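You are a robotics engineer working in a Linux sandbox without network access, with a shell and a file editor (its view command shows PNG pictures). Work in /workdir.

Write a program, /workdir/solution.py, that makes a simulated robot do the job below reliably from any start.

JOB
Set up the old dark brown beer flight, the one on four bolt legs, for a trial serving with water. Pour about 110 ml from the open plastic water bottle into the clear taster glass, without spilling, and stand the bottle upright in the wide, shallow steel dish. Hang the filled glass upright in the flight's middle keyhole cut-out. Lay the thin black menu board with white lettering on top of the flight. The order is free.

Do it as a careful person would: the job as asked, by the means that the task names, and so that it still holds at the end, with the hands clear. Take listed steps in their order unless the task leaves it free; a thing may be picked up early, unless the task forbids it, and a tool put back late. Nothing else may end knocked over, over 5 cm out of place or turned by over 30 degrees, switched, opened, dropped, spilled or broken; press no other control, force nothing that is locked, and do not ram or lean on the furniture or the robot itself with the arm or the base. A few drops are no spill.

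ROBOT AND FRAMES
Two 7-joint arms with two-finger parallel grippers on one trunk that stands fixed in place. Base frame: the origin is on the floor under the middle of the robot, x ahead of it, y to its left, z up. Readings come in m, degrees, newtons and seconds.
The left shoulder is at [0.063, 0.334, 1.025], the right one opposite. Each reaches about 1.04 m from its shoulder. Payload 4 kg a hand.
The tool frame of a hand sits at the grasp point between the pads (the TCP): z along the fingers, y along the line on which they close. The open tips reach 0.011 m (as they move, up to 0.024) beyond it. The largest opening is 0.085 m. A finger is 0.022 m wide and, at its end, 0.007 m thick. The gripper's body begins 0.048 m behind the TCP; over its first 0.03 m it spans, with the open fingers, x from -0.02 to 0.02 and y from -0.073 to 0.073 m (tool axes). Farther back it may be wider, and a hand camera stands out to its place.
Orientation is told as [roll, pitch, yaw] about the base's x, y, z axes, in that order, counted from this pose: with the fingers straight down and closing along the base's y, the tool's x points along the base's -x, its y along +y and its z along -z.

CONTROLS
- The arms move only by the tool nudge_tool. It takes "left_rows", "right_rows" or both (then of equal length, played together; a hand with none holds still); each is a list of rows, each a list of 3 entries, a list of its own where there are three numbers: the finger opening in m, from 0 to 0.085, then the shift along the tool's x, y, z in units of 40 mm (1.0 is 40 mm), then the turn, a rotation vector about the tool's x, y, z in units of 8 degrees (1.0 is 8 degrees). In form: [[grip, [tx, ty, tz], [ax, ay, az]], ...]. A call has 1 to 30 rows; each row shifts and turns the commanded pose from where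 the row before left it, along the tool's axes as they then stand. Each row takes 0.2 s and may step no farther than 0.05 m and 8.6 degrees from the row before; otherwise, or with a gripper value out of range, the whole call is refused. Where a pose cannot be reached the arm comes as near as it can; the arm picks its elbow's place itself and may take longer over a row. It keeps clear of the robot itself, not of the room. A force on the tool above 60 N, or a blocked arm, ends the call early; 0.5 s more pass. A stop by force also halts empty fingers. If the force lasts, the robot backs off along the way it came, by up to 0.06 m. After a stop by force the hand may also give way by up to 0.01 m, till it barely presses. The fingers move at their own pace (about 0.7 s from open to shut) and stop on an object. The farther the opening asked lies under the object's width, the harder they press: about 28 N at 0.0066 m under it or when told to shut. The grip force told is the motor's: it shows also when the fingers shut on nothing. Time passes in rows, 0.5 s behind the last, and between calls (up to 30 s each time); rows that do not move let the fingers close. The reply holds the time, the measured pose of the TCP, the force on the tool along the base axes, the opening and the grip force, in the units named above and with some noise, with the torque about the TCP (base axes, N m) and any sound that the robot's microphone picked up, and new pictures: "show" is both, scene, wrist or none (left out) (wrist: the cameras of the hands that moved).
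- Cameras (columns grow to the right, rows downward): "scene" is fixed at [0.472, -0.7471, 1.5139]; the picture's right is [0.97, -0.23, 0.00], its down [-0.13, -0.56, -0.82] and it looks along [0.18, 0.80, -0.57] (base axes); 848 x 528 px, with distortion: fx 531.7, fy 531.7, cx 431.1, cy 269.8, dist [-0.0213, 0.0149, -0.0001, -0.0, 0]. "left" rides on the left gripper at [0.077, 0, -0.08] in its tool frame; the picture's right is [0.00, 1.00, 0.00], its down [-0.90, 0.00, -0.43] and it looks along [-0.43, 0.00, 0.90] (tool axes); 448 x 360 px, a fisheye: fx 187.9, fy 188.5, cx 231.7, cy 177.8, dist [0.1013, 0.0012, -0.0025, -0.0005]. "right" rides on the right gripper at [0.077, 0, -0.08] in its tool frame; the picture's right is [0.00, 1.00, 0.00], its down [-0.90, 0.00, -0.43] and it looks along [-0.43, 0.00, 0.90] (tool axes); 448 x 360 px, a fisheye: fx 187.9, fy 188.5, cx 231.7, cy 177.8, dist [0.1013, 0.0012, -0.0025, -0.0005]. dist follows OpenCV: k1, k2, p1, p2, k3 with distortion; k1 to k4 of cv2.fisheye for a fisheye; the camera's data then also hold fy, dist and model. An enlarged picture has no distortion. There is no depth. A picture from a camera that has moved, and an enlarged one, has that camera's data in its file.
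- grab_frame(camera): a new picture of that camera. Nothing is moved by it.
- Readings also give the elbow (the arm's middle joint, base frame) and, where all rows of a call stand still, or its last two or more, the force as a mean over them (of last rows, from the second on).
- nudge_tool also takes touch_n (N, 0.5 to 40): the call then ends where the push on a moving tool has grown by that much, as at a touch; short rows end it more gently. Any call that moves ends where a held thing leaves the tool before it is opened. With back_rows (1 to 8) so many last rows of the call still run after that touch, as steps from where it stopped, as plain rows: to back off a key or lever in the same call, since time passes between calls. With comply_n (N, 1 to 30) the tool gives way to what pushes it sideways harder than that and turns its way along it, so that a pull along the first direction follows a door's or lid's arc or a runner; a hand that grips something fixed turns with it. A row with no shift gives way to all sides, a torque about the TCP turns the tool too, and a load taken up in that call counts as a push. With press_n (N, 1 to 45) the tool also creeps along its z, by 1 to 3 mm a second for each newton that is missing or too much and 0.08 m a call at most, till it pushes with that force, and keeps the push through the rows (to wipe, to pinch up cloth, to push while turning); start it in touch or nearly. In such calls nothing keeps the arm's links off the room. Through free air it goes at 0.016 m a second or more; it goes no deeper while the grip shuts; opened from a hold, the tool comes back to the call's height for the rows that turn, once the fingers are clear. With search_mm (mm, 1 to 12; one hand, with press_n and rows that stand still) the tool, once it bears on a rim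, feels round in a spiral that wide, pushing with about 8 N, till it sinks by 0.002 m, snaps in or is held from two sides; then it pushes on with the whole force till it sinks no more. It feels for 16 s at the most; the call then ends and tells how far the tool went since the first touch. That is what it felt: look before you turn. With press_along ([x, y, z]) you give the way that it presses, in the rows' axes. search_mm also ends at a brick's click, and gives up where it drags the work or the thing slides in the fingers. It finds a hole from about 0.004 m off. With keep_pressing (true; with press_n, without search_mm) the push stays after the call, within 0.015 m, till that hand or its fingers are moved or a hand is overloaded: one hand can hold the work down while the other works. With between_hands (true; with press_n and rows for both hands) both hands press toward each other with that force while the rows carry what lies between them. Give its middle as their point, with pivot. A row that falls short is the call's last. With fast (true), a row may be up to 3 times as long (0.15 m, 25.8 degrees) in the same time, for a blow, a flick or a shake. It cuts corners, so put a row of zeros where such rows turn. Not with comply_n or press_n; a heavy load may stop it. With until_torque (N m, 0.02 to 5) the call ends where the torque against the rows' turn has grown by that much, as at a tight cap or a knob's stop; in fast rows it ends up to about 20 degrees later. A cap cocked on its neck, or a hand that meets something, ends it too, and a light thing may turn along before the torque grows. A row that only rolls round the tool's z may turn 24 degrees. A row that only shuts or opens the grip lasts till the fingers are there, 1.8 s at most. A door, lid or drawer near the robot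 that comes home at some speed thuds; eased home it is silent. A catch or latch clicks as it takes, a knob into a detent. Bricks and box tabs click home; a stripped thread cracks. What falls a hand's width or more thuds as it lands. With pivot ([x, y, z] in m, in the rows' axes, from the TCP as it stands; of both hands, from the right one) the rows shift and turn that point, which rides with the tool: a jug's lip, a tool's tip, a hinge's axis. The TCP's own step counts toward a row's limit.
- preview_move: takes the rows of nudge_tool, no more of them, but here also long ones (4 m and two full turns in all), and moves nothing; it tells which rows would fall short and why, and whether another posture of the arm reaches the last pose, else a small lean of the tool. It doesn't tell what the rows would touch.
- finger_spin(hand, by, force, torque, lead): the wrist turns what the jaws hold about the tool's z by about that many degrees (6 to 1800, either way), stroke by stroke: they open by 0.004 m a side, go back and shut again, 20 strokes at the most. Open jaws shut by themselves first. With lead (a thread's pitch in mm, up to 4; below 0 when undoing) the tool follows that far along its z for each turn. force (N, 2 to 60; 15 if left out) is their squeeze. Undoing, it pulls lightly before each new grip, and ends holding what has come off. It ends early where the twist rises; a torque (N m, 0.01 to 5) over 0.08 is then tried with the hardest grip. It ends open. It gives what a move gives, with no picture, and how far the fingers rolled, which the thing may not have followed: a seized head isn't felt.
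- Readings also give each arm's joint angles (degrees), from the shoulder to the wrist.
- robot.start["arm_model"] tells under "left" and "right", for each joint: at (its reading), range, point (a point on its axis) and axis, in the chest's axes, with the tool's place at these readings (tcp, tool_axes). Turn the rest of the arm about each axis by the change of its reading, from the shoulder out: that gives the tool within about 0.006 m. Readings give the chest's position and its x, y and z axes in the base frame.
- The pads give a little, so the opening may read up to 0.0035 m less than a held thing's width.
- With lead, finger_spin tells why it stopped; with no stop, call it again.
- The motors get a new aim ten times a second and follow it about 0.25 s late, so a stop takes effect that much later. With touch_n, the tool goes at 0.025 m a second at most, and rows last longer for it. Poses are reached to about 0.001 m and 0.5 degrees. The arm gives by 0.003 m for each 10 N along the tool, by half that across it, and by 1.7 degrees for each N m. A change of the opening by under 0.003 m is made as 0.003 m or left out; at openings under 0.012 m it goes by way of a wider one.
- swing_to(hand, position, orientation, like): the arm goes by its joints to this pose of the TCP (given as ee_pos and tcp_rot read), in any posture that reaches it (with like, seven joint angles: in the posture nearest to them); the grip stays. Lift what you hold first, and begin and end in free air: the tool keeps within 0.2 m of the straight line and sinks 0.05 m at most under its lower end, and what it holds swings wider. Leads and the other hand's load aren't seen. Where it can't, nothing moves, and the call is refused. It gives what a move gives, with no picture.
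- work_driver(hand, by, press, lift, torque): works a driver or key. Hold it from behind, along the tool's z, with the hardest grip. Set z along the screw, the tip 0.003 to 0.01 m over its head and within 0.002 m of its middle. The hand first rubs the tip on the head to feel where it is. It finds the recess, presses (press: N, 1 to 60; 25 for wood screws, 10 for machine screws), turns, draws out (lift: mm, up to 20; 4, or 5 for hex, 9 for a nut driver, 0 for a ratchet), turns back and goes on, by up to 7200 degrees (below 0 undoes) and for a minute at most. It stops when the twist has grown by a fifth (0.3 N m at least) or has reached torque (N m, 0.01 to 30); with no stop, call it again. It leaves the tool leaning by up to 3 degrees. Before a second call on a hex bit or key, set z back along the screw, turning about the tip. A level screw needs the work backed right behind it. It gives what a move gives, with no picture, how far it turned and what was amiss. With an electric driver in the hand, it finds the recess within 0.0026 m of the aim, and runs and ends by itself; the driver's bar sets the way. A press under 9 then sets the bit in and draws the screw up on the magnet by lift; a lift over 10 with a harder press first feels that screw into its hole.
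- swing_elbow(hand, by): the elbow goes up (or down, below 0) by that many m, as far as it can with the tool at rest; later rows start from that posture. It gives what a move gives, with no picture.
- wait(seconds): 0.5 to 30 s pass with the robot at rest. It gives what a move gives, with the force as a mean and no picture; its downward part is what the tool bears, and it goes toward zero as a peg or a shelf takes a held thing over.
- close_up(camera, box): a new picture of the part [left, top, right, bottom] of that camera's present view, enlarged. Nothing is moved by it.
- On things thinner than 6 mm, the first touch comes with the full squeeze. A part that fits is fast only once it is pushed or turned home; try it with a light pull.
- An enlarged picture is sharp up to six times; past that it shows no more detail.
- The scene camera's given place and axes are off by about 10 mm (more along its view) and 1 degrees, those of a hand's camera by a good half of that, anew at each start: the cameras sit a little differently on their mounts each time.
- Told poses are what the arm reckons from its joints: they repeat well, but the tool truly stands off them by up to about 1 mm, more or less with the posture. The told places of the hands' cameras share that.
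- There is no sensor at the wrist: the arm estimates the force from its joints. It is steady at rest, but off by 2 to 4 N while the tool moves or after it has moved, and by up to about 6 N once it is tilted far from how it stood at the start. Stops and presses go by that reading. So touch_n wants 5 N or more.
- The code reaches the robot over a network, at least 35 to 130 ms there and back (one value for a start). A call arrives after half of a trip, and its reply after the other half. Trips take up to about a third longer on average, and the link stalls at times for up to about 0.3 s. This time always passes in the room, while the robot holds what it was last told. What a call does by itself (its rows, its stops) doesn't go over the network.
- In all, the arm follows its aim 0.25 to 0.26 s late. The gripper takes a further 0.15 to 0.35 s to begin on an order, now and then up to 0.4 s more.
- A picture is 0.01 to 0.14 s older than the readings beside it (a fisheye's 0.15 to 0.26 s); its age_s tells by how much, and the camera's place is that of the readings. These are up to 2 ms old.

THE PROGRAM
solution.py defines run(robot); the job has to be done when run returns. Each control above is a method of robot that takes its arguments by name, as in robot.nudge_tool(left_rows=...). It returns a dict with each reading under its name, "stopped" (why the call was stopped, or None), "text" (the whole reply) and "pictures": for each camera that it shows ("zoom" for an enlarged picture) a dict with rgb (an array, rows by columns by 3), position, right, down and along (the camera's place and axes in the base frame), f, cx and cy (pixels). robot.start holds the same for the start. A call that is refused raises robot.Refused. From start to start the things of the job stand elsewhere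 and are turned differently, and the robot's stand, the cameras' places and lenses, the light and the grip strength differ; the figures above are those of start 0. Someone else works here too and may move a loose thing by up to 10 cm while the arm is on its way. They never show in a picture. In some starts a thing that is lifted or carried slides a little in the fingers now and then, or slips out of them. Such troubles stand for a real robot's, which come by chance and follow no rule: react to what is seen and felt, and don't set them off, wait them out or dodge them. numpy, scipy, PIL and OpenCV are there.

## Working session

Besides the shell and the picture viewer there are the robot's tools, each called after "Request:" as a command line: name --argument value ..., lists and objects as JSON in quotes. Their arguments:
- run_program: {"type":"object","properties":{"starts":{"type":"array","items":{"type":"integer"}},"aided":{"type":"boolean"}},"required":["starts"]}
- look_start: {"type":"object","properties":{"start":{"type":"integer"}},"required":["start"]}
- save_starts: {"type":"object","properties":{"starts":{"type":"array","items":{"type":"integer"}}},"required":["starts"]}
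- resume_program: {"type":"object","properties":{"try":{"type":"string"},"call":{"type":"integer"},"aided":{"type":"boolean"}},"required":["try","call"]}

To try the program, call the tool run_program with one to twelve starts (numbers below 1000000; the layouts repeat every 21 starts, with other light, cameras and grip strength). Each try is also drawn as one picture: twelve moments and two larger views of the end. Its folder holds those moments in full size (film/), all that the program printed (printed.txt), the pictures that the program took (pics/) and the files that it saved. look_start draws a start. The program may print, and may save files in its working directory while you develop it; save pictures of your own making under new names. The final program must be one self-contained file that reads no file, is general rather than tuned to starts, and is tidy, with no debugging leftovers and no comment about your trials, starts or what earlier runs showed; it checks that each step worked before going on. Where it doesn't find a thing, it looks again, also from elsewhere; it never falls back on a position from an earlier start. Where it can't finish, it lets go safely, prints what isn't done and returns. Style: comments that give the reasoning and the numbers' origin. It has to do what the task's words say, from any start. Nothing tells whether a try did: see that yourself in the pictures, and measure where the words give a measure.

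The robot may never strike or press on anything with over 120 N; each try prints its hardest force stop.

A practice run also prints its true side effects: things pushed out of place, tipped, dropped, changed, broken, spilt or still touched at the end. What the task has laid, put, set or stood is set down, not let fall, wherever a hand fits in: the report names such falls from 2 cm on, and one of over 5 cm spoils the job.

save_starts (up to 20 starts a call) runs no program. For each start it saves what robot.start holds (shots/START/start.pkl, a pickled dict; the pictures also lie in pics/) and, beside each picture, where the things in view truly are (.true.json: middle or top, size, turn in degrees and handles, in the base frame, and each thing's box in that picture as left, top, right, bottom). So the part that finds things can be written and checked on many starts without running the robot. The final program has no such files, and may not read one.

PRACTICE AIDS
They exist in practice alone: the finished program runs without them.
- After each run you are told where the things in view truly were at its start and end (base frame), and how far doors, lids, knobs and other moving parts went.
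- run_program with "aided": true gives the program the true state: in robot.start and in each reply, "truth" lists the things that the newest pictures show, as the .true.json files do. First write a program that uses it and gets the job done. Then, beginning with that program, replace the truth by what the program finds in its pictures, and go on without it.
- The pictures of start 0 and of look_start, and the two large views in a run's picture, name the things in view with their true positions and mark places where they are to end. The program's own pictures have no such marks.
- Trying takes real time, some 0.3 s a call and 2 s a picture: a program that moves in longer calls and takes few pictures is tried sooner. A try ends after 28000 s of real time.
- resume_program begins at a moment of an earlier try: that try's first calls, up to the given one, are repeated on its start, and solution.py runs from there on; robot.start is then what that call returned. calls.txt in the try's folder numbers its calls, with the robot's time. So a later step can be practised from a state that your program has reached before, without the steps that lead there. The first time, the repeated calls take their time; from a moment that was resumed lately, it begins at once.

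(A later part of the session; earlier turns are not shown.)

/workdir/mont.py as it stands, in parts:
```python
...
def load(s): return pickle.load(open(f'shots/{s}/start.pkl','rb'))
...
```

View /workdir/pics/m0.png

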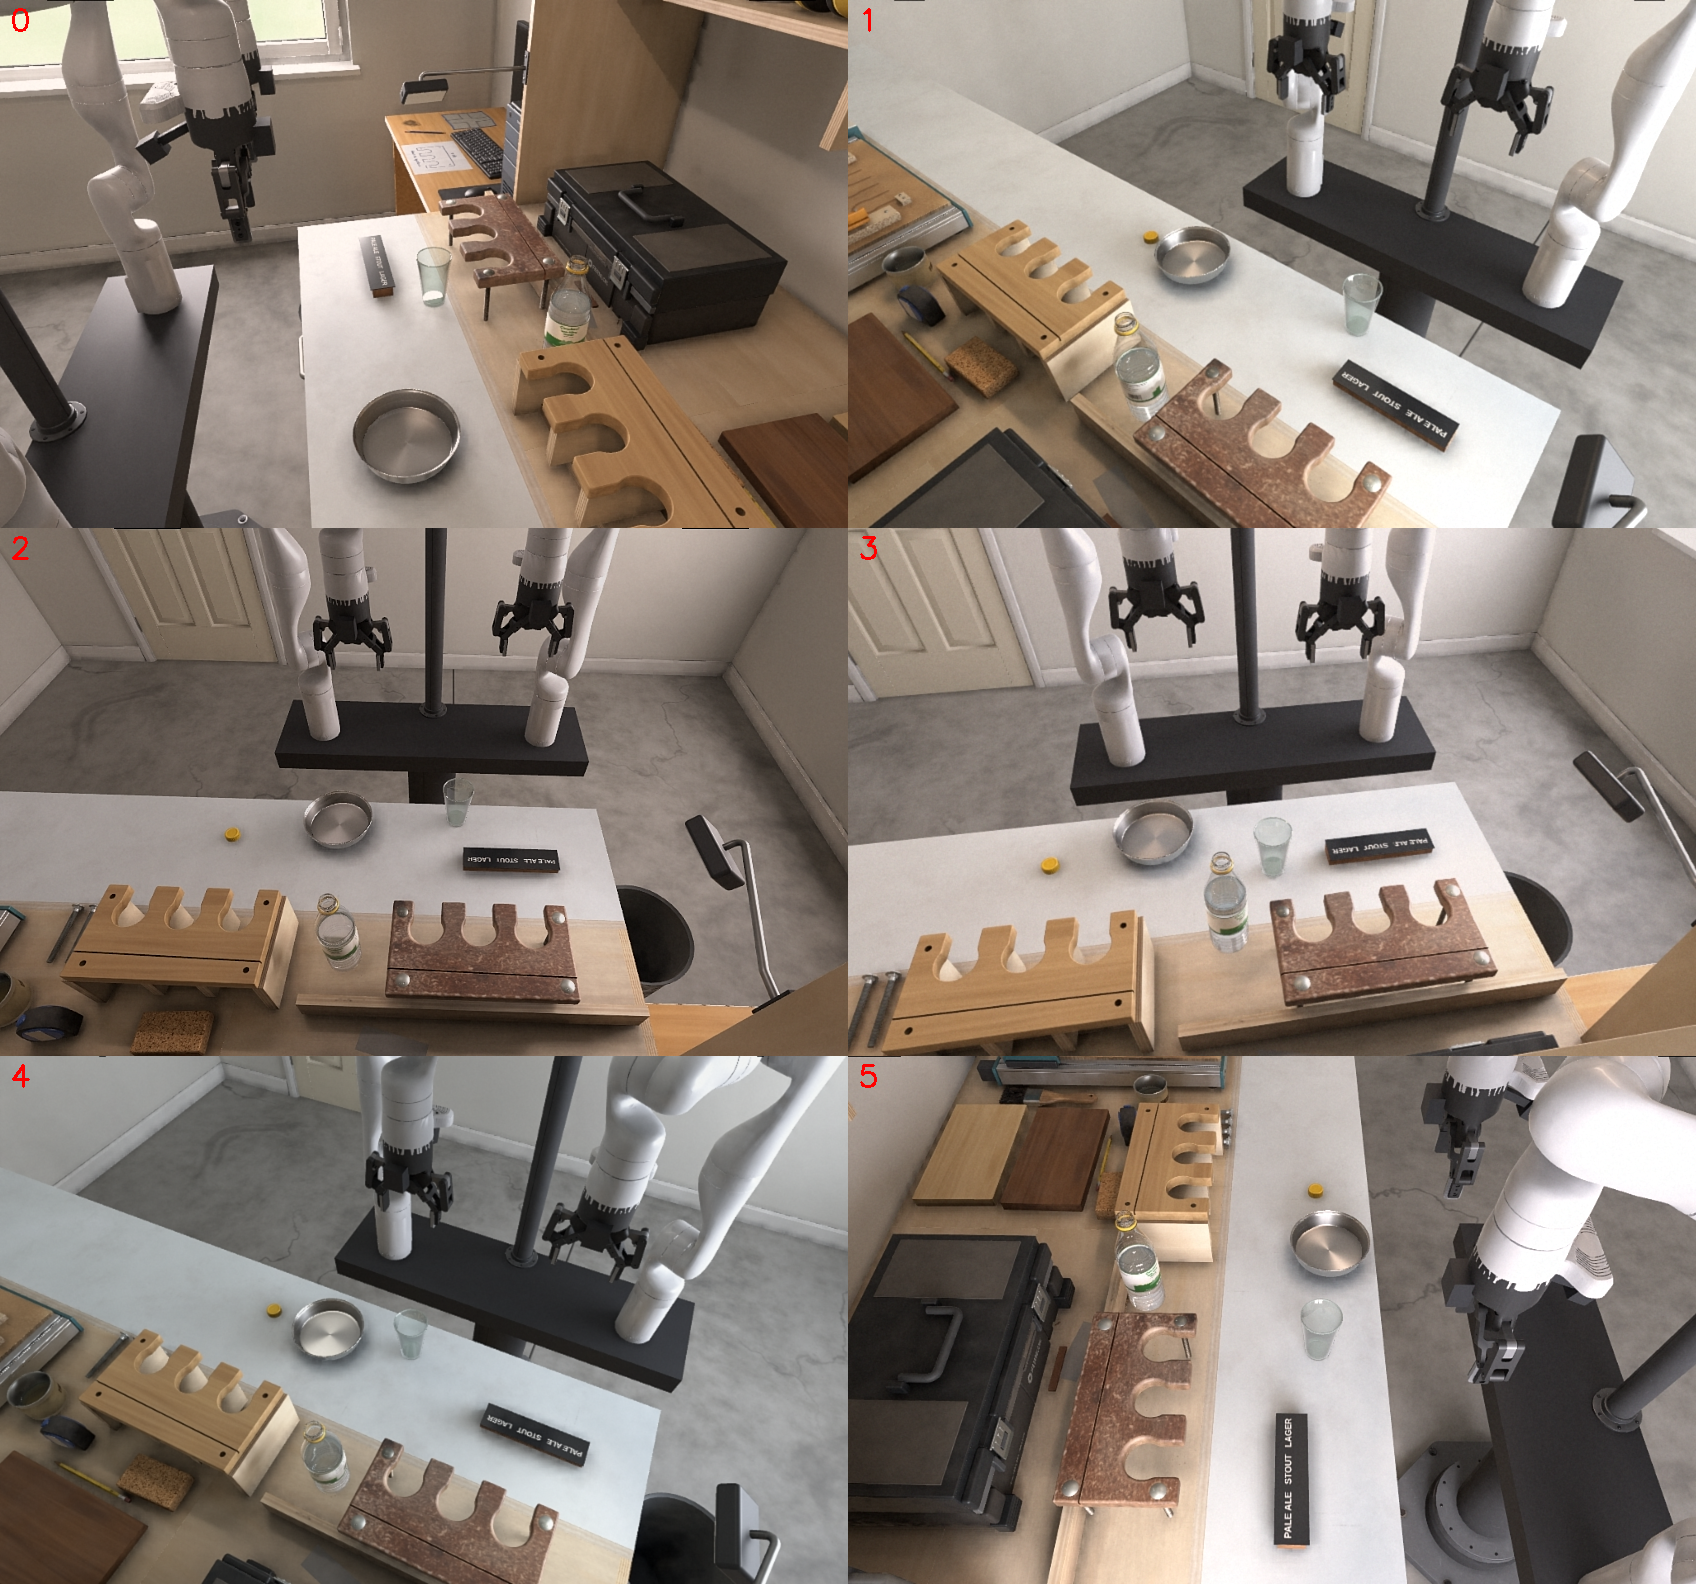

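View /workdir/pics/m6.png

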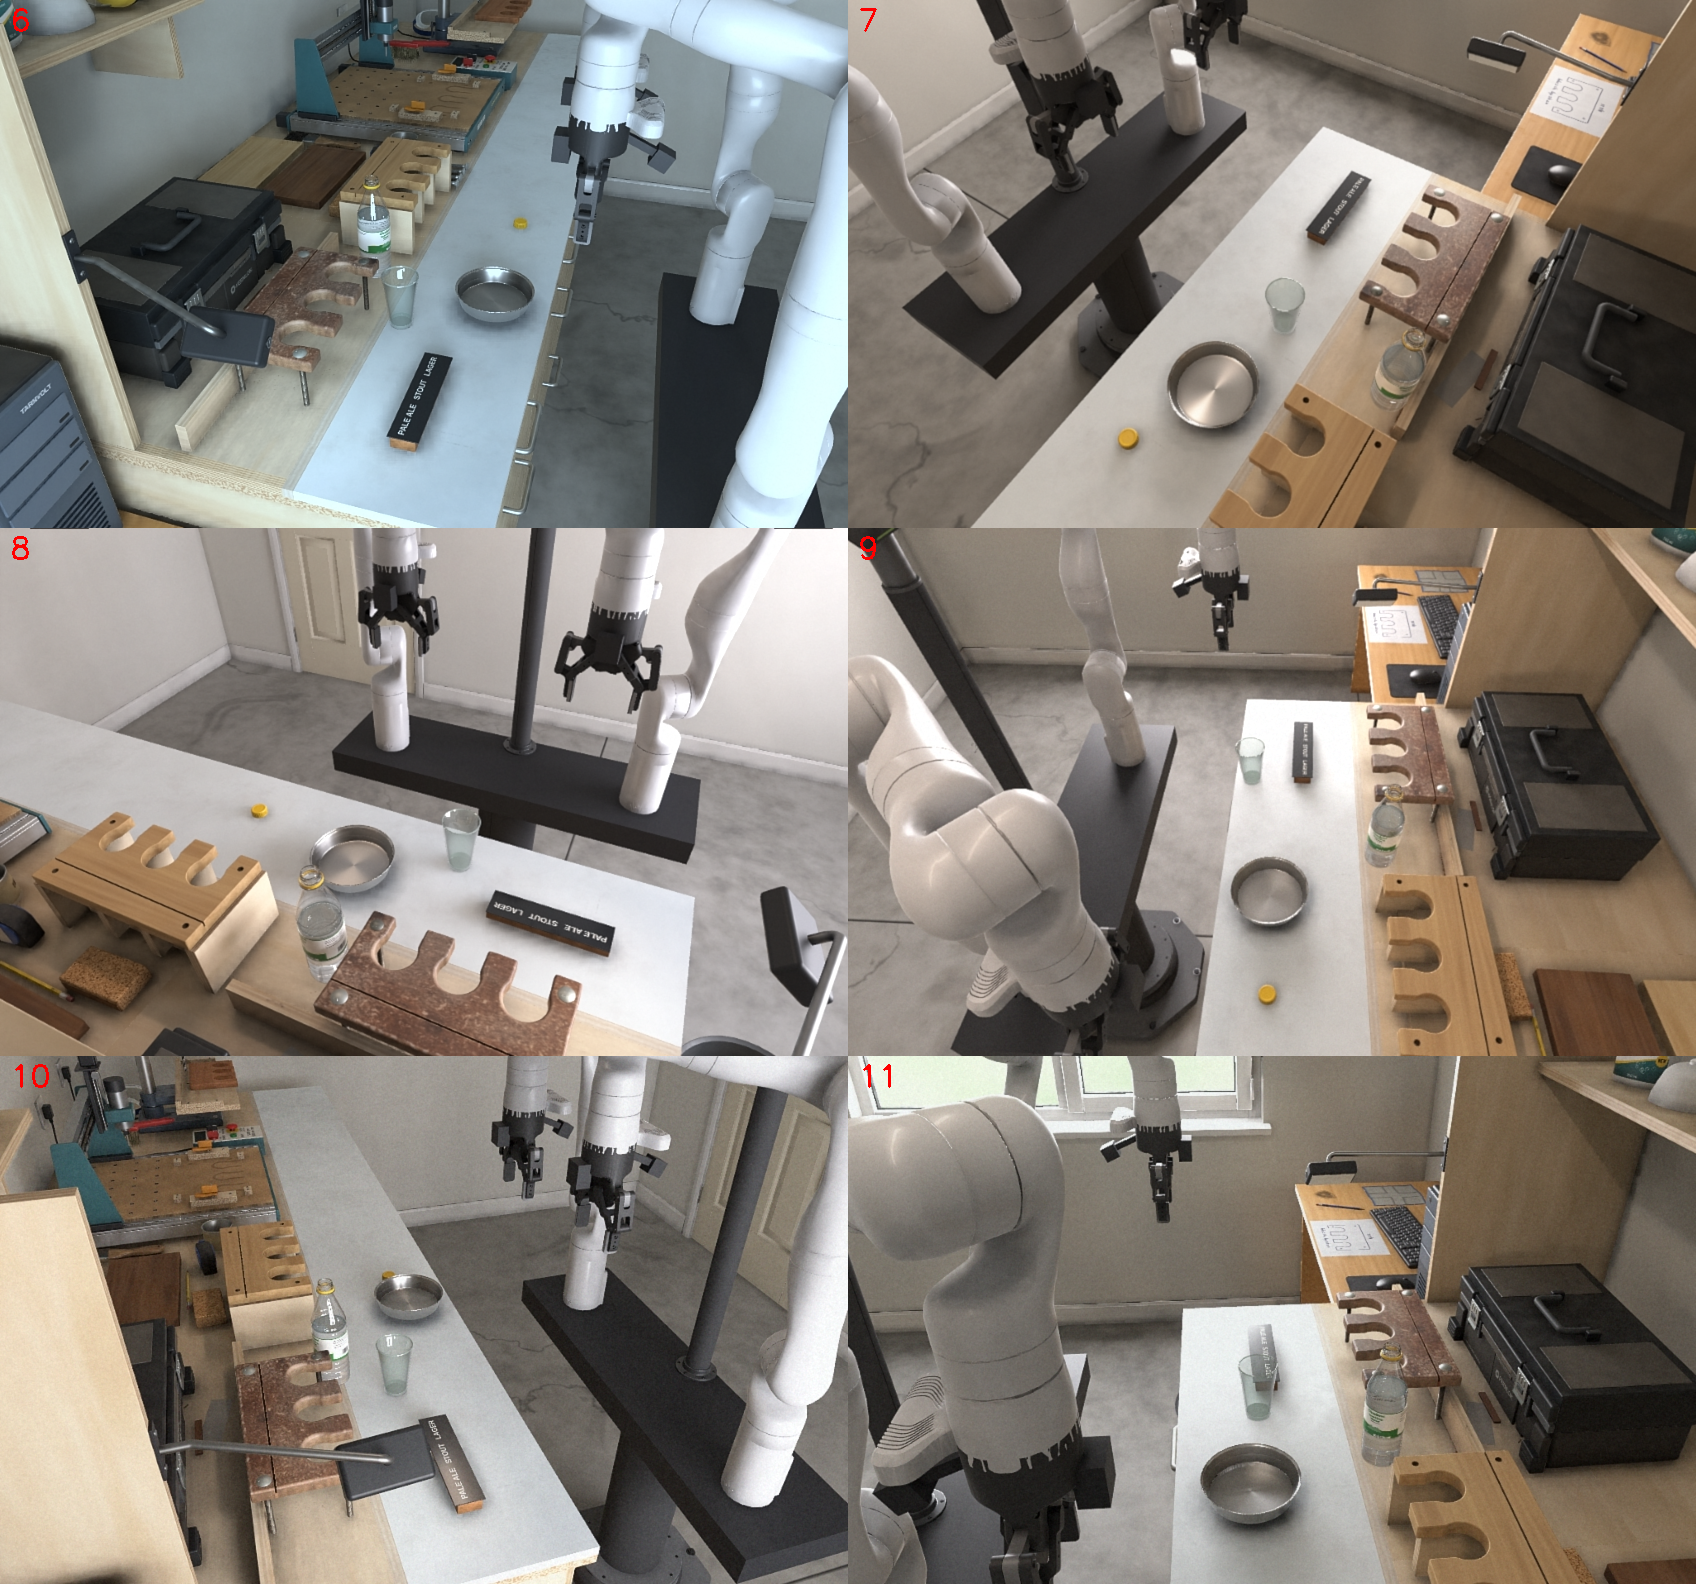

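View /workdir/pics/m12.png

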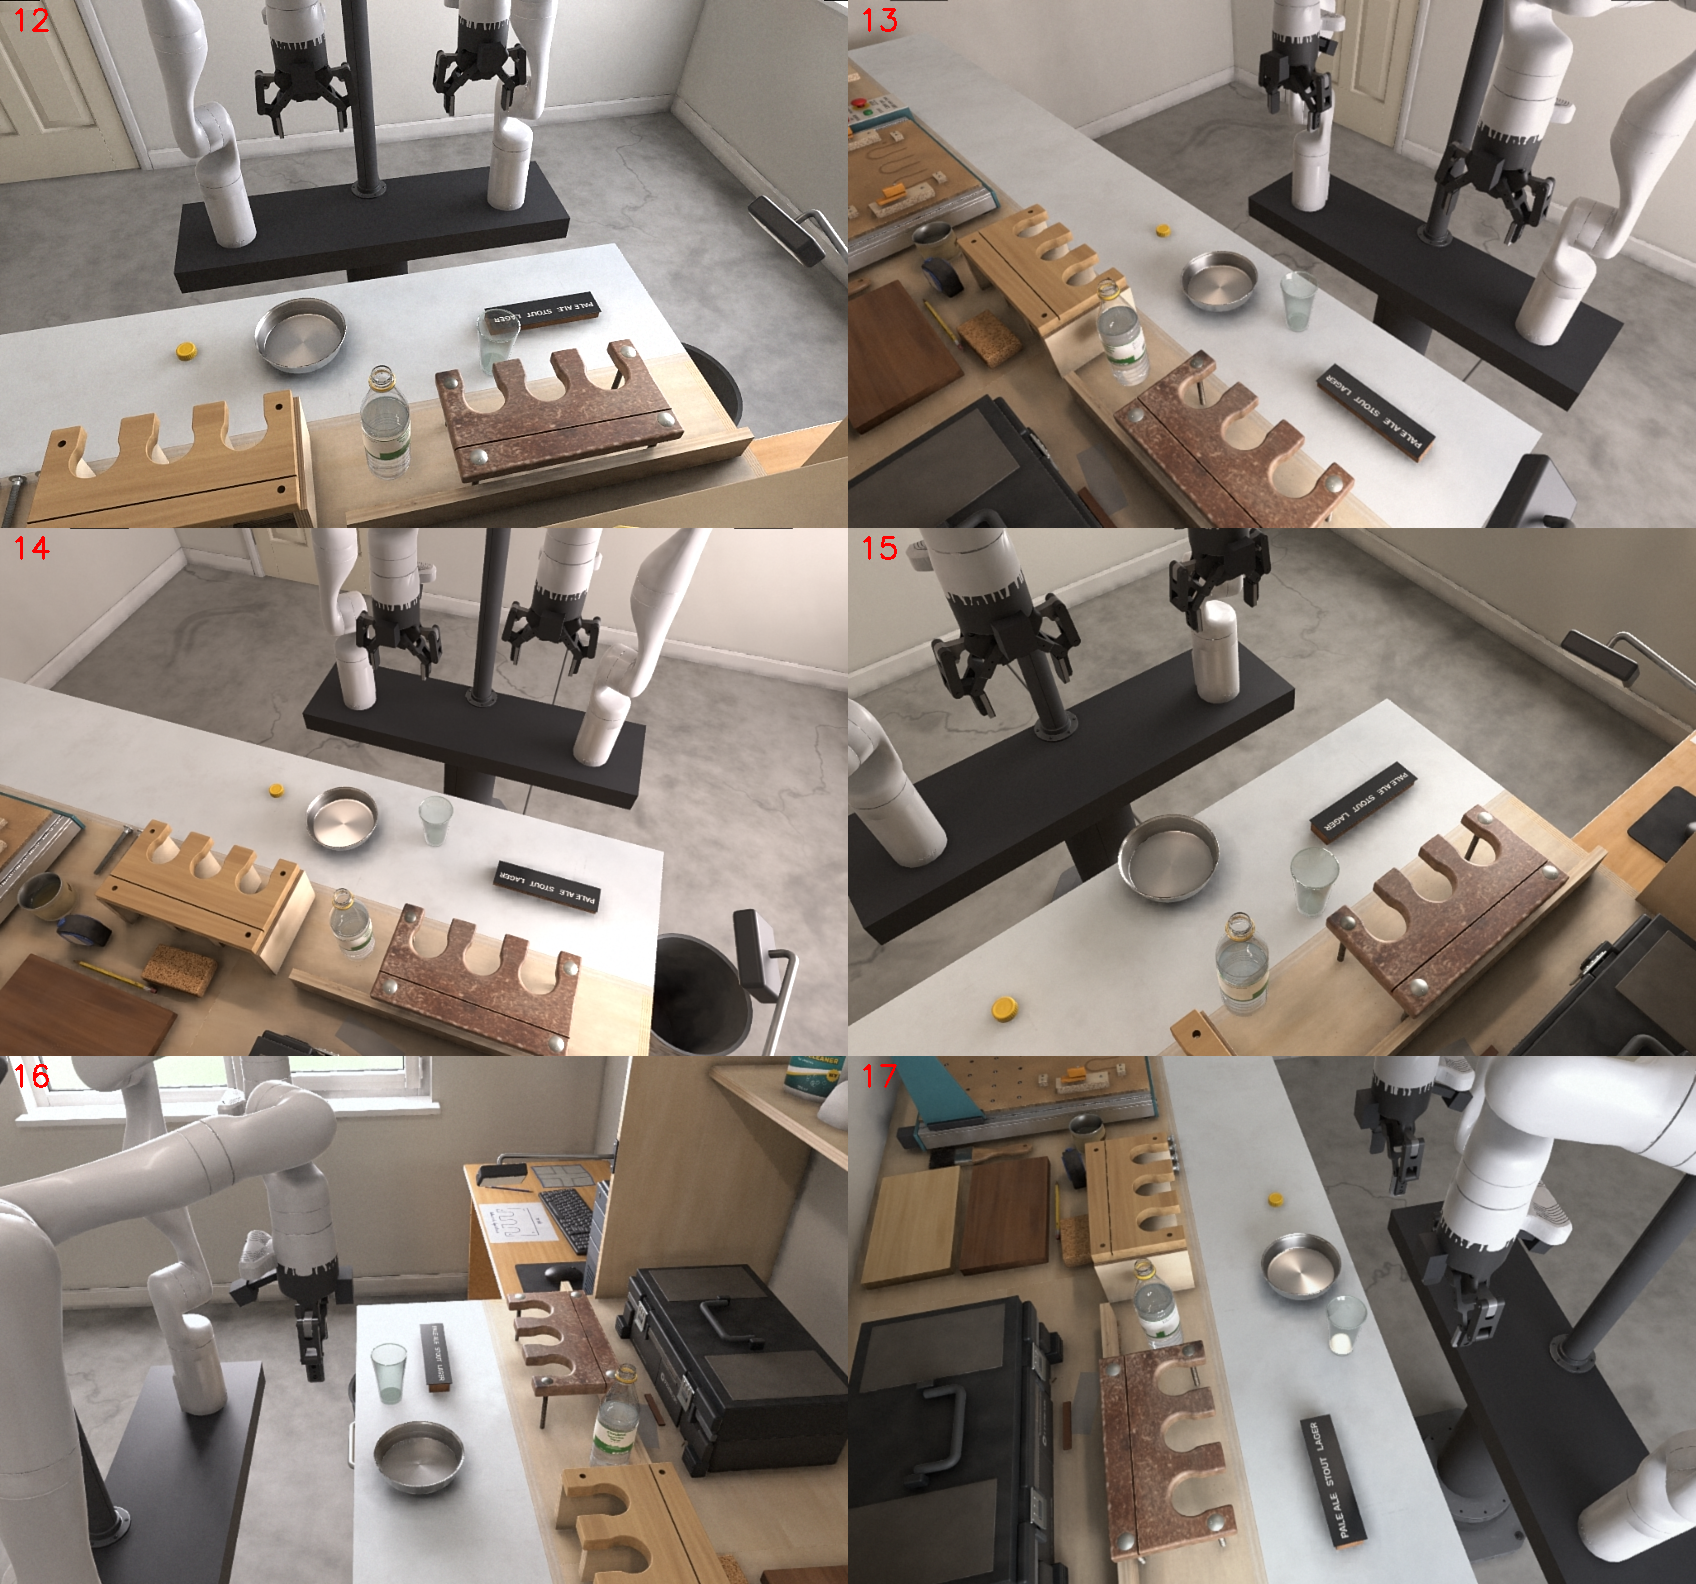

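```bash
cd /workdir; python3 - <<'E'
import json
for s in (4,9,1):
  for c in ['scene','left','right']:
    for t in json.load(open(f'shots/{s}/pics/000_{c}.true.json'))['things']:
        print(s,c,t)
E
```

```text
4 scene {'name': 'water bottle', 'centre': [0.721, -0.126, 0.966], 'size': [0.064, 0.064, 0.213], 'yaw': 81.0, 'tilt': 0, 'foot_top_z': [0.86, 1.073], 'box': [300, 365, 350, 438]}
4 scene {'name': 'taster glass', 'centre': [0.419, -0.111, 0.913], 'size': [0.067, 0.065, 0.105], 'yaw': 69.0, 'tilt': 0, 'foot_top_z': [0.86, 0.965], 'box': [394, 252, 428, 304]}
4 scene {'name': 'steel parts dish', 'centre': [0.458, -0.283, 0.881], 'size': [0.15, 0.146, 0.042], 'yaw': -51.0, 'tilt': 0, 'foot_top_z': [0.86, 0.902], 'box': [291, 242, 364, 305]}
4 scene {'name': 'old beer flight second keyhole', 'top': [0.702, 0.1, 0.906], 'size': [0.054, 0.054], 'yaw': -90.0}
4 scene {'name': 'menu board', 'centre': [0.5, 0.18, 0.881], 'size': [0.2, 0.05, 0.002], 'yaw': -90.0, 'tilt': 0, 'foot_top_z': [0.88, 0.882], 'box': [480, 347, 591, 410]}
4 scene {'name': 'old beer flight', 'centre': [0.733, 0.1, 0.959], 'size': [0.302, 0.162, 0.02], 'yaw': -90.0, 'tilt': 0, 'foot_top_z': [0.949, 0.969], 'box': [337, 381, 559, 540]}
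4 scene {'name': 'cherry offcut', 'centre': [0.5, 0.18, 0.87], 'size': [0.2, 0.04, 0.02], 'yaw': -90.0, 'tilt': 0, 'foot_top_z': [0.86, 0.88], 'box': [480, 369, 582, 412]}
4 scene {'name': 'grimy carriage bolt', 'centre': [0.677, 0.234, 0.917], 'size': [0.022, 0.021, 0.113], 'yaw': -90.0, 'tilt': 0, 'foot_top_z': [0.86, 0.973], 'box': [538, 460, 553, 475]}
4 scene {'name': 'small-headed carriage bolt', 'centre': [0.675, -0.033, 0.917], 'size': [0.02, 0.019, 0.113], 'yaw': -90.0, 'tilt': 0, 'foot_top_z': [0.86, 0.973], 'box': [381, 391, 394, 422]}
4 scene {'name': 'lid', 'centre': [0.45, -0.43, 0.866], 'size': [0.032, 0.032, 0.013], 'yaw': -90.0, 'tilt': 0, 'foot_top_z': [0.86, 0.873], 'box': [267, 247, 282, 262]}
4 left {'name': 'water bottle', 'centre': [0.721, -0.126, 0.966], 'size': [0.064, 0.064, 0.213], 'yaw': 81.0, 'tilt': 0, 'foot_top_z': [0.86, 1.073]}
4 left {'name': 'taster glass', 'centre': [0.419, -0.111, 0.913], 'size': [0.067, 0.065, 0.105], 'yaw': 69.0, 'tilt': 0, 'foot_top_z': [0.86, 0.965], 'box': [84, 155, 130, 197]}
4 left {'name': 'steel parts dish', 'centre': [0.458, -0.283, 0.881], 'size': [0.15, 0.146, 0.042], 'yaw': -51.0, 'tilt': 0, 'foot_top_z': [0.86, 0.902], 'box': [45, 155, 91, 209]}
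4 left {'name': 'old beer flight second keyhole', 'top': [0.702, 0.1, 0.906], 'size': [0.054, 0.054], 'yaw': -90.0}
4 left {'name': 'menu board', 'centre': [0.5, 0.18, 0.881], 'size': [0.2, 0.05, 0.002], 'yaw': -90.0, 'tilt': 0, 'foot_top_z': [0.88, 0.882], 'box': [197, 188, 282, 206]}
4 left {'name': 'old beer flight', 'centre': [0.733, 0.1, 0.959], 'size': [0.302, 0.162, 0.02], 'yaw': -90.0, 'tilt': 0, 'foot_top_z': [0.949, 0.969], 'box': [150, 259, 268, 300]}
4 left {'name': 'cherry offcut', 'centre': [0.5, 0.18, 0.87], 'size': [0.2, 0.04, 0.02], 'yaw': -90.0, 'tilt': 0, 'foot_top_z': [0.86, 0.88], 'box': [198, 186, 281, 188]}
4 left {'name': 'grimy carriage bolt', 'centre': [0.677, 0.234, 0.917], 'size': [0.022, 0.021, 0.113], 'yaw': -90.0, 'tilt': 0, 'foot_top_z': [0.86, 0.973], 'box': [255, 243, 267, 277]}
4 left {'name': 'small-headed carriage bolt', 'centre': [0.675, -0.033, 0.917], 'size': [0.02, 0.019, 0.113], 'yaw': -90.0, 'tilt': 0, 'foot_top_z': [0.86, 0.973], 'box': [151, 240, 172, 275]}
4 left {'name': 'lid', 'centre': [0.45, -0.43, 0.866], 'size': [0.032, 0.032, 0.013], 'yaw': -90.0, 'tilt': 0, 'foot_top_z': [0.86, 0.873], 'box': [36, 171, 46, 181]}
4 right {'name': 'water bottle', 'centre': [0.721, -0.126, 0.966], 'size': [0.064, 0.064, 0.213], 'yaw': 81.0, 'tilt': 0, 'foot_top_z': [0.86, 1.073], 'box': [225, 249, 252, 329]}
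4 right {'name': 'taster glass', 'centre': [0.419, -0.111, 0.913], 'size': [0.067, 0.065, 0.105], 'yaw': 69.0, 'tilt': 0, 'foot_top_z': [0.86, 0.965], 'box': [229, 150, 269, 198]}
4 right {'name': 'steel parts dish', 'centre': [0.458, -0.283, 0.881], 'size': [0.15, 0.146, 0.042], 'yaw': -51.0, 'tilt': 0, 'foot_top_z': [0.86, 0.902], 'box': [133, 150, 201, 214]}
4 right {'name': 'old beer flight second keyhole', 'top': [0.702, 0.1, 0.906], 'size': [0.054, 0.054], 'yaw': -90.0}
4 right {'name': 'menu board', 'centre': [0.5, 0.18, 0.881], 'size': [0.2, 0.05, 0.002], 'yaw': -90.0, 'tilt': 0, 'foot_top_z': [0.88, 0.882], 'box': [321, 185, 390, 204]}
4 right {'name': 'old beer flight', 'centre': [0.733, 0.1, 0.959], 'size': [0.302, 0.162, 0.02], 'yaw': -90.0, 'tilt': 0, 'foot_top_z': [0.949, 0.969], 'box': [262, 252, 377, 303]}
4 right {'name': 'cherry offcut', 'centre': [0.5, 0.18, 0.87], 'size': [0.2, 0.04, 0.02], 'yaw': -90.0, 'tilt': 0, 'foot_top_z': [0.86, 0.88], 'box': [318, 183, 387, 201]}
4 right {'name': 'grimy carriage bolt', 'centre': [0.677, 0.234, 0.917], 'size': [0.022, 0.021, 0.113], 'yaw': -90.0, 'tilt': 0, 'foot_top_z': [0.86, 0.973], 'box': [347, 235, 376, 271]}
4 right {'name': 'small-headed carriage bolt', 'centre': [0.675, -0.033, 0.917], 'size': [0.02, 0.019, 0.113], 'yaw': -90.0, 'tilt': 0, 'foot_top_z': [0.86, 0.973], 'box': [266, 243, 282, 279]}
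4 right {'name': 'lid', 'centre': [0.45, -0.43, 0.866], 'size': [0.032, 0.032, 0.013], 'yaw': -90.0, 'tilt': 0, 'foot_top_z': [0.86, 0.873], 'box': [107, 167, 121, 181]}
9 scene {'name': 'water bottle', 'centre': [0.717, -0.075, 0.966], 'size': [0.064, 0.064, 0.213], 'yaw': -31.0, 'tilt': 0, 'foot_top_z': [0.86, 1.073], 'box': [516, 256, 558, 340]}
9 scene {'name': 'taster glass', 'centre': [0.43, 0.139, 0.913], 'size': [0.067, 0.065, 0.105], 'yaw': -97.0, 'tilt': 0, 'foot_top_z': [0.86, 0.965], 'box': [387, 209, 417, 257]}
9 scene {'name': 'steel parts dish', 'centre': [0.493, -0.188, 0.881], 'size': [0.15, 0.146, 0.042], 'yaw': 48.0, 'tilt': 0, 'foot_top_z': [0.86, 0.902], 'box': [382, 329, 461, 398]}
9 scene {'name': 'old beer flight second keyhole', 'top': [0.752, 0.15, 0.906], 'size': [0.054, 0.054], 'yaw': -90.0}
9 scene {'name': 'menu board', 'centre': [0.55, 0.23, 0.881], 'size': [0.2, 0.05, 0.002], 'yaw': -90.0, 'tilt': 0, 'foot_top_z': [0.88, 0.882], 'box': [444, 194, 465, 250]}
9 scene {'name': 'old beer flight', 'centre': [0.783, 0.15, 0.959], 'size': [0.302, 0.162, 0.02], 'yaw': -90.0, 'tilt': 0, 'foot_top_z': [0.949, 0.969], 'box': [518, 176, 606, 276]}
9 scene {'name': 'work light button', 'centre': [0.66, 0.468, 1.153], 'handles': [[0.658, 0.468, 1.153]], 'moves': 'slides', 'axis': [1.0, 0.08, 0.0], 'now': -0.0, 'shut_open': [0.0, 0.002]}
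9 scene {'name': 'cherry offcut', 'centre': [0.55, 0.23, 0.87], 'size': [0.2, 0.04, 0.02], 'yaw': -90.0, 'tilt': 0, 'foot_top_z': [0.86, 0.88], 'box': [446, 249, 463, 256]}
9 scene {'name': 'lid', 'centre': [0.5, -0.38, 0.866], 'size': [0.032, 0.032, 0.013], 'yaw': -90.0, 'tilt': 0, 'foot_top_z': [0.86, 0.873], 'box': [410, 457, 429, 477]}
9 scene {'name': 'grimy carriage bolt', 'centre': [0.727, 0.284, 0.917], 'size': [0.022, 0.021, 0.113], 'yaw': -90.0, 'tilt': 0, 'foot_top_z': [0.86, 0.973], 'box': [525, 177, 535, 199]}
9 left {'name': 'water bottle', 'centre': [0.717, -0.075, 0.966], 'size': [0.064, 0.064, 0.213], 'yaw': -31.0, 'tilt': 0, 'foot_top_z': [0.86, 1.073]}
9 left {'name': 'taster glass', 'centre': [0.43, 0.139, 0.913], 'size': [0.067, 0.065, 0.105], 'yaw': -97.0, 'tilt': 0, 'foot_top_z': [0.86, 0.965], 'box': [141, 140, 184, 185]}
9 left {'name': 'steel parts dish', 'centre': [0.493, -0.188, 0.881], 'size': [0.15, 0.146, 0.042], 'yaw': 48.0, 'tilt': 0, 'foot_top_z': [0.86, 0.902], 'box': [40, 152, 86, 207]}
9 left {'name': 'old beer flight second keyhole', 'top': [0.752, 0.15, 0.906], 'size': [0.054, 0.054], 'yaw': -90.0}
9 left {'name': 'menu board', 'centre': [0.55, 0.23, 0.881], 'size': [0.2, 0.05, 0.002], 'yaw': -90.0, 'tilt': 0, 'foot_top_z': [0.88, 0.882], 'box': [173, 190, 257, 209]}
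9 left {'name': 'old beer flight', 'centre': [0.783, 0.15, 0.959], 'size': [0.302, 0.162, 0.02], 'yaw': -90.0, 'tilt': 0, 'foot_top_z': [0.949, 0.969], 'box': [133, 259, 244, 303]}
9 left {'name': 'work light button', 'centre': [0.66, 0.468, 1.153], 'handles': [[0.658, 0.468, 1.153]], 'moves': 'slides', 'axis': [1.0, 0.08, 0.0], 'now': -0.0, 'shut_open': [0.0, 0.002], 'box': [339, 326, 349, 336]}
9 left {'name': 'cherry offcut', 'centre': [0.55, 0.23, 0.87], 'size': [0.2, 0.04, 0.02], 'yaw': -90.0, 'tilt': 0, 'foot_top_z': [0.86, 0.88], 'box': [176, 188, 257, 192]}
9 left {'name': 'lid', 'centre': [0.5, -0.38, 0.866], 'size': [0.032, 0.032, 0.013], 'yaw': -90.0, 'tilt': 0, 'foot_top_z': [0.86, 0.873], 'box': [25, 172, 34, 182]}
9 left {'name': 'grimy carriage bolt', 'centre': [0.727, 0.284, 0.917], 'size': [0.022, 0.021, 0.113], 'yaw': -90.0, 'tilt': 0, 'foot_top_z': [0.86, 0.973], 'box': [233, 246, 242, 281]}
9 right {'name': 'water bottle', 'centre': [0.717, -0.075, 0.966], 'size': [0.064, 0.064, 0.213], 'yaw': -31.0, 'tilt': 0, 'foot_top_z': [0.86, 1.073], 'box': [348, 233, 419, 315]}
9 right {'name': 'taster glass', 'centre': [0.43, 0.139, 0.913], 'size': [0.067, 0.065, 0.105], 'yaw': -97.0, 'tilt': 0, 'foot_top_z': [0.86, 0.965], 'box': [437, 164, 471, 198]}
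9 right {'name': 'steel parts dish', 'centre': [0.493, -0.188, 0.881], 'size': [0.15, 0.146, 0.042], 'yaw': 48.0, 'tilt': 0, 'foot_top_z': [0.86, 0.902], 'box': [341, 170, 394, 224]}
9 right {'name': 'old beer flight second keyhole', 'top': [0.752, 0.15, 0.906], 'size': [0.054, 0.054], 'yaw': -90.0}
9 right {'name': 'menu board', 'centre': [0.55, 0.23, 0.881], 'size': [0.2, 0.05, 0.002], 'yaw': -90.0, 'tilt': 0, 'foot_top_z': [0.88, 0.882], 'box': [428, 196, 463, 212]}
9 right {'name': 'old beer flight', 'centre': [0.783, 0.15, 0.959], 'size': [0.302, 0.162, 0.02], 'yaw': -90.0, 'tilt': 0, 'foot_top_z': [0.949, 0.969], 'box': [389, 244, 454, 291]}
9 right {'name': 'work light button', 'centre': [0.66, 0.468, 1.153], 'handles': [[0.658, 0.468, 1.153]], 'moves': 'slides', 'axis': [1.0, 0.08, 0.0], 'now': -0.0, 'shut_open': [0.0, 0.002]}
9 right {'name': 'cherry offcut', 'centre': [0.55, 0.23, 0.87], 'size': [0.2, 0.04, 0.02], 'yaw': -90.0, 'tilt': 0, 'foot_top_z': [0.86, 0.88], 'box': [424, 194, 461, 211]}
9 right {'name': 'lid', 'centre': [0.5, -0.38, 0.866], 'size': [0.032, 0.032, 0.013], 'yaw': -90.0, 'tilt': 0, 'foot_top_z': [0.86, 0.873], 'box': [289, 189, 302, 203]}
9 right {'name': 'grimy carriage bolt', 'centre': [0.727, 0.284, 0.917], 'size': [0.022, 0.021, 0.113], 'yaw': -90.0, 'tilt': 0, 'foot_top_z': [0.86, 0.973], 'box': [426, 230, 454, 264]}
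1 scene {'name': 'water bottle', 'centre': [0.832, -0.077, 0.966], 'size': [0.064, 0.064, 0.213], 'yaw': -2.0, 'tilt': 0, 'foot_top_z': [0.86, 1.073], 'box': [264, 312, 322, 422]}
1 scene {'name': 'taster glass', 'centre': [0.492, 0.097, 0.913], 'size': [0.067, 0.065, 0.105], 'yaw': -136.0, 'tilt': 0, 'foot_top_z': [0.86, 0.965], 'box': [494, 273, 535, 337]}
1 scene {'name': 'steel parts dish', 'centre': [0.552, -0.25, 0.881], 'size': [0.15, 0.146, 0.042], 'yaw': -5.0, 'tilt': 0, 'foot_top_z': [0.86, 0.902], 'box': [306, 226, 382, 284]}
1 scene {'name': 'old beer flight second keyhole', 'top': [0.802, 0.15, 0.906], 'size': [0.054, 0.054], 'yaw': -90.0}
1 scene {'name': 'menu board', 'centre': [0.6, 0.23, 0.881], 'size': [0.2, 0.05, 0.002], 'yaw': -90.0, 'tilt': 0, 'foot_top_z': [0.88, 0.882], 'box': [484, 359, 612, 449]}
1 scene {'name': 'old beer flight', 'centre': [0.833, 0.15, 0.959], 'size': [0.302, 0.162, 0.02], 'yaw': -90.0, 'tilt': 0, 'foot_top_z': [0.949, 0.969], 'box': [285, 358, 544, 540]}
1 scene {'name': 'cherry offcut', 'centre': [0.6, 0.23, 0.87], 'size': [0.2, 0.04, 0.02], 'yaw': -90.0, 'tilt': 0, 'foot_top_z': [0.86, 0.88], 'box': [485, 381, 610, 453]}
1 scene {'name': 'lid', 'centre': [0.55, -0.38, 0.866], 'size': [0.032, 0.032, 0.013], 'yaw': -90.0, 'tilt': 0, 'foot_top_z': [0.86, 0.873], 'box': [295, 231, 311, 244]}
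1 left {'name': 'water bottle', 'centre': [0.832, -0.077, 0.966], 'size': [0.064, 0.064, 0.213], 'yaw': -2.0, 'tilt': 0, 'foot_top_z': [0.86, 1.073], 'box': [135, 262, 174, 325]}
1 left {'name': 'taster glass', 'centre': [0.492, 0.097, 0.913], 'size': [0.067, 0.065, 0.105], 'yaw': -136.0, 'tilt': 0, 'foot_top_z': [0.86, 0.965], 'box': [173, 182, 205, 227]}
1 left {'name': 'steel parts dish', 'centre': [0.552, -0.25, 0.881], 'size': [0.15, 0.146, 0.042], 'yaw': -5.0, 'tilt': 0, 'foot_top_z': [0.86, 0.902], 'box': [63, 190, 109, 236]}
1 left {'name': 'old beer flight second keyhole', 'top': [0.802, 0.15, 0.906], 'size': [0.054, 0.054], 'yaw': -90.0}
1 left {'name': 'menu board', 'centre': [0.6, 0.23, 0.881], 'size': [0.2, 0.05, 0.002], 'yaw': -90.0, 'tilt': 0, 'foot_top_z': [0.88, 0.882], 'box': [211, 218, 284, 234]}
1 left {'name': 'old beer flight', 'centre': [0.833, 0.15, 0.959], 'size': [0.302, 0.162, 0.02], 'yaw': -90.0, 'tilt': 0, 'foot_top_z': [0.949, 0.969], 'box': [169, 277, 272, 310]}
1 left {'name': 'cherry offcut', 'centre': [0.6, 0.23, 0.87], 'size': [0.2, 0.04, 0.02], 'yaw': -90.0, 'tilt': 0, 'foot_top_z': [0.86, 0.88], 'box': [211, 216, 283, 220]}
1 left {'name': 'lid', 'centre': [0.55, -0.38, 0.866], 'size': [0.032, 0.032, 0.013], 'yaw': -90.0, 'tilt': 0, 'foot_top_z': [0.86, 0.873], 'box': [56, 200, 64, 211]}
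1 right {'name': 'water bottle', 'centre': [0.832, -0.077, 0.966], 'size': [0.064, 0.064, 0.213], 'yaw': -2.0, 'tilt': 0, 'foot_top_z': [0.86, 1.073], 'box': [236, 270, 259, 307]}
1 right {'name': 'taster glass', 'centre': [0.492, 0.097, 0.913], 'size': [0.067, 0.065, 0.105], 'yaw': -136.0, 'tilt': 0, 'foot_top_z': [0.86, 0.965], 'box': [309, 180, 352, 224]}
1 right {'name': 'steel parts dish', 'centre': [0.552, -0.25, 0.881], 'size': [0.15, 0.146, 0.042], 'yaw': -5.0, 'tilt': 0, 'foot_top_z': [0.86, 0.902], 'box': [149, 189, 211, 242]}
1 right {'name': 'old beer flight second keyhole', 'top': [0.802, 0.15, 0.906], 'size': [0.054, 0.054], 'yaw': -90.0}
1 right {'name': 'menu board', 'centre': [0.6, 0.23, 0.881], 'size': [0.2, 0.05, 0.002], 'yaw': -90.0, 'tilt': 0, 'foot_top_z': [0.88, 0.882], 'box': [324, 213, 381, 232]}
1 right {'name': 'old beer flight', 'centre': [0.833, 0.15, 0.959], 'size': [0.302, 0.162, 0.02], 'yaw': -90.0, 'tilt': 0, 'foot_top_z': [0.949, 0.969], 'box': [269, 274, 357, 314]}
1 right {'name': 'cherry offcut', 'centre': [0.6, 0.23, 0.87], 'size': [0.2, 0.04, 0.02], 'yaw': -90.0, 'tilt': 0, 'foot_top_z': [0.86, 0.88], 'box': [320, 212, 379, 223]}
1 right {'name': 'lid', 'centre': [0.55, -0.38, 0.866], 'size': [0.032, 0.032, 0.013], 'yaw': -90.0, 'tilt': 0, 'foot_top_z': [0.86, 0.873], 'box': [130, 202, 143, 214]}
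```

```bash
mkdir -p /workdir/dev; cd /workdir; cat > dev/lib0.py <<'E'
import numpy as np, pickle, cv2
from scipy.spatial.transform import Rotation as Rot, Slerp
R0=np.diag([-1.,1,-1])
def rpy2R(r): return Rot.from_euler('xyz',r,degrees=True).as_matrix()@R0
def R2rpy(R): return Rot.from_matrix(R@R0).as_euler('xyz',degrees=True)
def rot(ax,deg): return Rot.from_rotvec(np.radians(deg)*np.asarray(ax,float)/np.linalg.norm(ax)).as_matrix()
def toolR(az,down,roll=0):
    "fingers point at azimuth az, 'down' degrees under level; camera on top"
    a,d=np.radians([az,down]); z=np.array([np.cos(a)*np.cos(d),np.sin(a)*np.cos(d),-np.sin(d)])
    y=np.array([np.sin(a),-np.cos(a),0]); x=np.cross(y,z)
    return np.c_[x,y,z]@rot([0,0,1],roll)
class Bot:
    def __init__(s,robot):
        s.r=robot; s.last=robot.start; s.grip={h:(0.085 if s.last[h+'_grip_width']>0.08 else s.last[h+'_grip_width']-0.007) for h in('left','right')}; s.n=0; s.log=[]
    def pose(s,h): return np.array(s.last[h+'_ee_pos']),rpy2R(s.last[h+'_tcp_rot'])
    def rows(s,h,path):
        p,R=s.pose(h); out=[]
        for q,Q in path:
            out.append([s.grip[h],list(R.T@(q-p)/0.04),list(np.degrees(Rot.from_matrix(R.T@Q).as_rotvec())/8)]); p,R=q,Q
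        return out
    def line(s,h,q,Q=None,v=0.04,w=7,n=None):
        p,R=s.pose(h); q=np.asarray(q,float); Q=R if Q is None else Q
        rv=Rot.from_matrix(R.T@Q).as_rotvec()
        if n is None: n=max(1,int(np.ceil(max(np.linalg.norm(q-p)/v,np.degrees(np.linalg.norm(rv))/w))))
        return [(p+(q-p)*t,R@Rot.from_rotvec(rv*t).as_matrix()) for t in np.arange(1,n+1)/n]
    def run(s,h,path,**k):
        while path:
            s.last=s.r.nudge_tool(**{h+'_rows':s.rows(h,path[:30])},**k); path=path[30:]
            if s.last['stopped']: print('STOP',s.last['stopped']); break
        return s.last
    def move(s,h,q,Q=None,v=0.04,w=7,**k):
        r=s.run(h,s.line(h,q,Q,v,w),**k); p,R=s.pose(h)
        print(h,'at',p,'err',np.round(p-q,4),'' if Q is None else round(np.degrees(Rot.from_matrix(R.T@Q).magnitude()),2),r[h+'_joint angles'],'F',r[h+'_contact_force'],'w',r[h+'_grip_width'],r[h+'_grasp_force'],'t',r['t']); return r
    def swing(s,h,q,Q,like=None):
        k={} if like is None else dict(like=list(like))
        s.last=r=s.r.swing_to(hand=h,position=[float(x) for x in q],orientation=[float(x) for x in R2rpy(Q)],**k)
        print(h,'swung',r[h+'_ee_pos'],r[h+'_joint angles'],r['stopped'],'t',r['t']); return r
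    def setgrip(s,h,g,n=1):
        s.grip[h]=g; s.last=r=s.r.nudge_tool(**{h+'_rows':[[g,[0,0,0],[0,0,0]]]*n}); print(h,'grip',g,r[h+'_grip_width'],r[h+'_grasp_force'],r[h+'_contact_force'],r['stopped']); return r
    def save(s,name,r,cam):
        p=dict(r['pictures'][cam]); p['state']={k:v for k,v in s.last.items() if k not in('pictures','arm_model')}; p['truth']=r.get('truth')
        pickle.dump(p,open(name+'.pkl','wb')); cv2.imwrite(name+'.png',p['rgb'][:,:,::-1]); return p
    def grab(s,cam,name): return s.save(name,s.r.grab_frame(camera=cam),cam)
    def zoom(s,cam,box,name): return s.save(name,s.r.close_up(camera=cam,box=[int(b) for b in box]),'zoom')
def project(pic,P):
    d=np.asarray(P,float)-pic['position']; x,y,z=d@pic['right'],d@pic['down'],d@pic['along']
    k=pic.get('dist'); fy=pic.get('fy',pic['f'])
    if pic.get('model')=='fisheye':
        r=np.hypot(x,y)+1e-12; t=np.arctan2(r,z); t2=t*t; s=t*(1+t2*(k[0]+t2*(k[1]+t2*(k[2]+t2*k[3]))))/r; a,b=x*s,y*s
    else:
        a,b=x/z,y/z
        if k is not None:
            r2=a*a+b*b; s=1+r2*(k[0]+r2*k[1]); a,b=a*s,b*s
    return np.stack([pic['cx']+pic['f']*a,pic['cy']+fy*b],-1)
E
cat > solution.py <<'E'
import sys,os,time
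sys.path.insert(0,'/workdir/dev')
print(os.getcwd(), os.listdir('.'))
from lib0 import *
def run(robot):
    b=Bot(robot)
    print(robot.start['truth'])
    print([m for m in dir(robot) if not m.startswith('_')])
    for i in range(3):
        r=robot.wait(seconds=1); print(r['left_contact_force'],r['right_contact_force'])
    print(r['text'])
    b.zoom('scene',[510,240,630,360],'z_bottle')
    r=robot.close_up(camera='scene',box=[400,235,470,320]); print(r['text']); print({k:(v if k!='rgb' else v.shape) for k,v in r['pictures']['zoom'].items()})
    b.save('z_glass',r,'zoom')
    b.swing('left',[0.5,0.15,1.15],toolR(0,60))
    b.swing('right',[0.5,-0.17,1.12],toolR(0,30))
    b.grab('left','l1'); b.grab('right','r1'); b.grab('scene','s1')
    r=robot.close_up(camera='left',box=[112,40,336,220]); print(r['text']); print({k:(v if k!='rgb' else v.shape) for k,v in r['pictures']['zoom'].items()})
    b.save('l1z',r,'zoom')
    r=robot.close_up(camera='left',box=[0,0,448,360]); print(r['text']); print({k:(v if k!='rgb' else v.shape) for k,v in r['pictures']['zoom'].items()})
    b.save('l1z2',r,'zoom')
    r=b.move('left',[0.55,0.1,1.12],toolR(0,60)); print(r['text'])
    for i in range(5):
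        r=robot.wait(seconds=[0.5,1,2,5,5][i]); print(r['left_contact_force'],r['right_contact_force'],r['left_moment'])
E
cp dev/lib0.py /tmp/lib0.py
```

```text
(no output)
```

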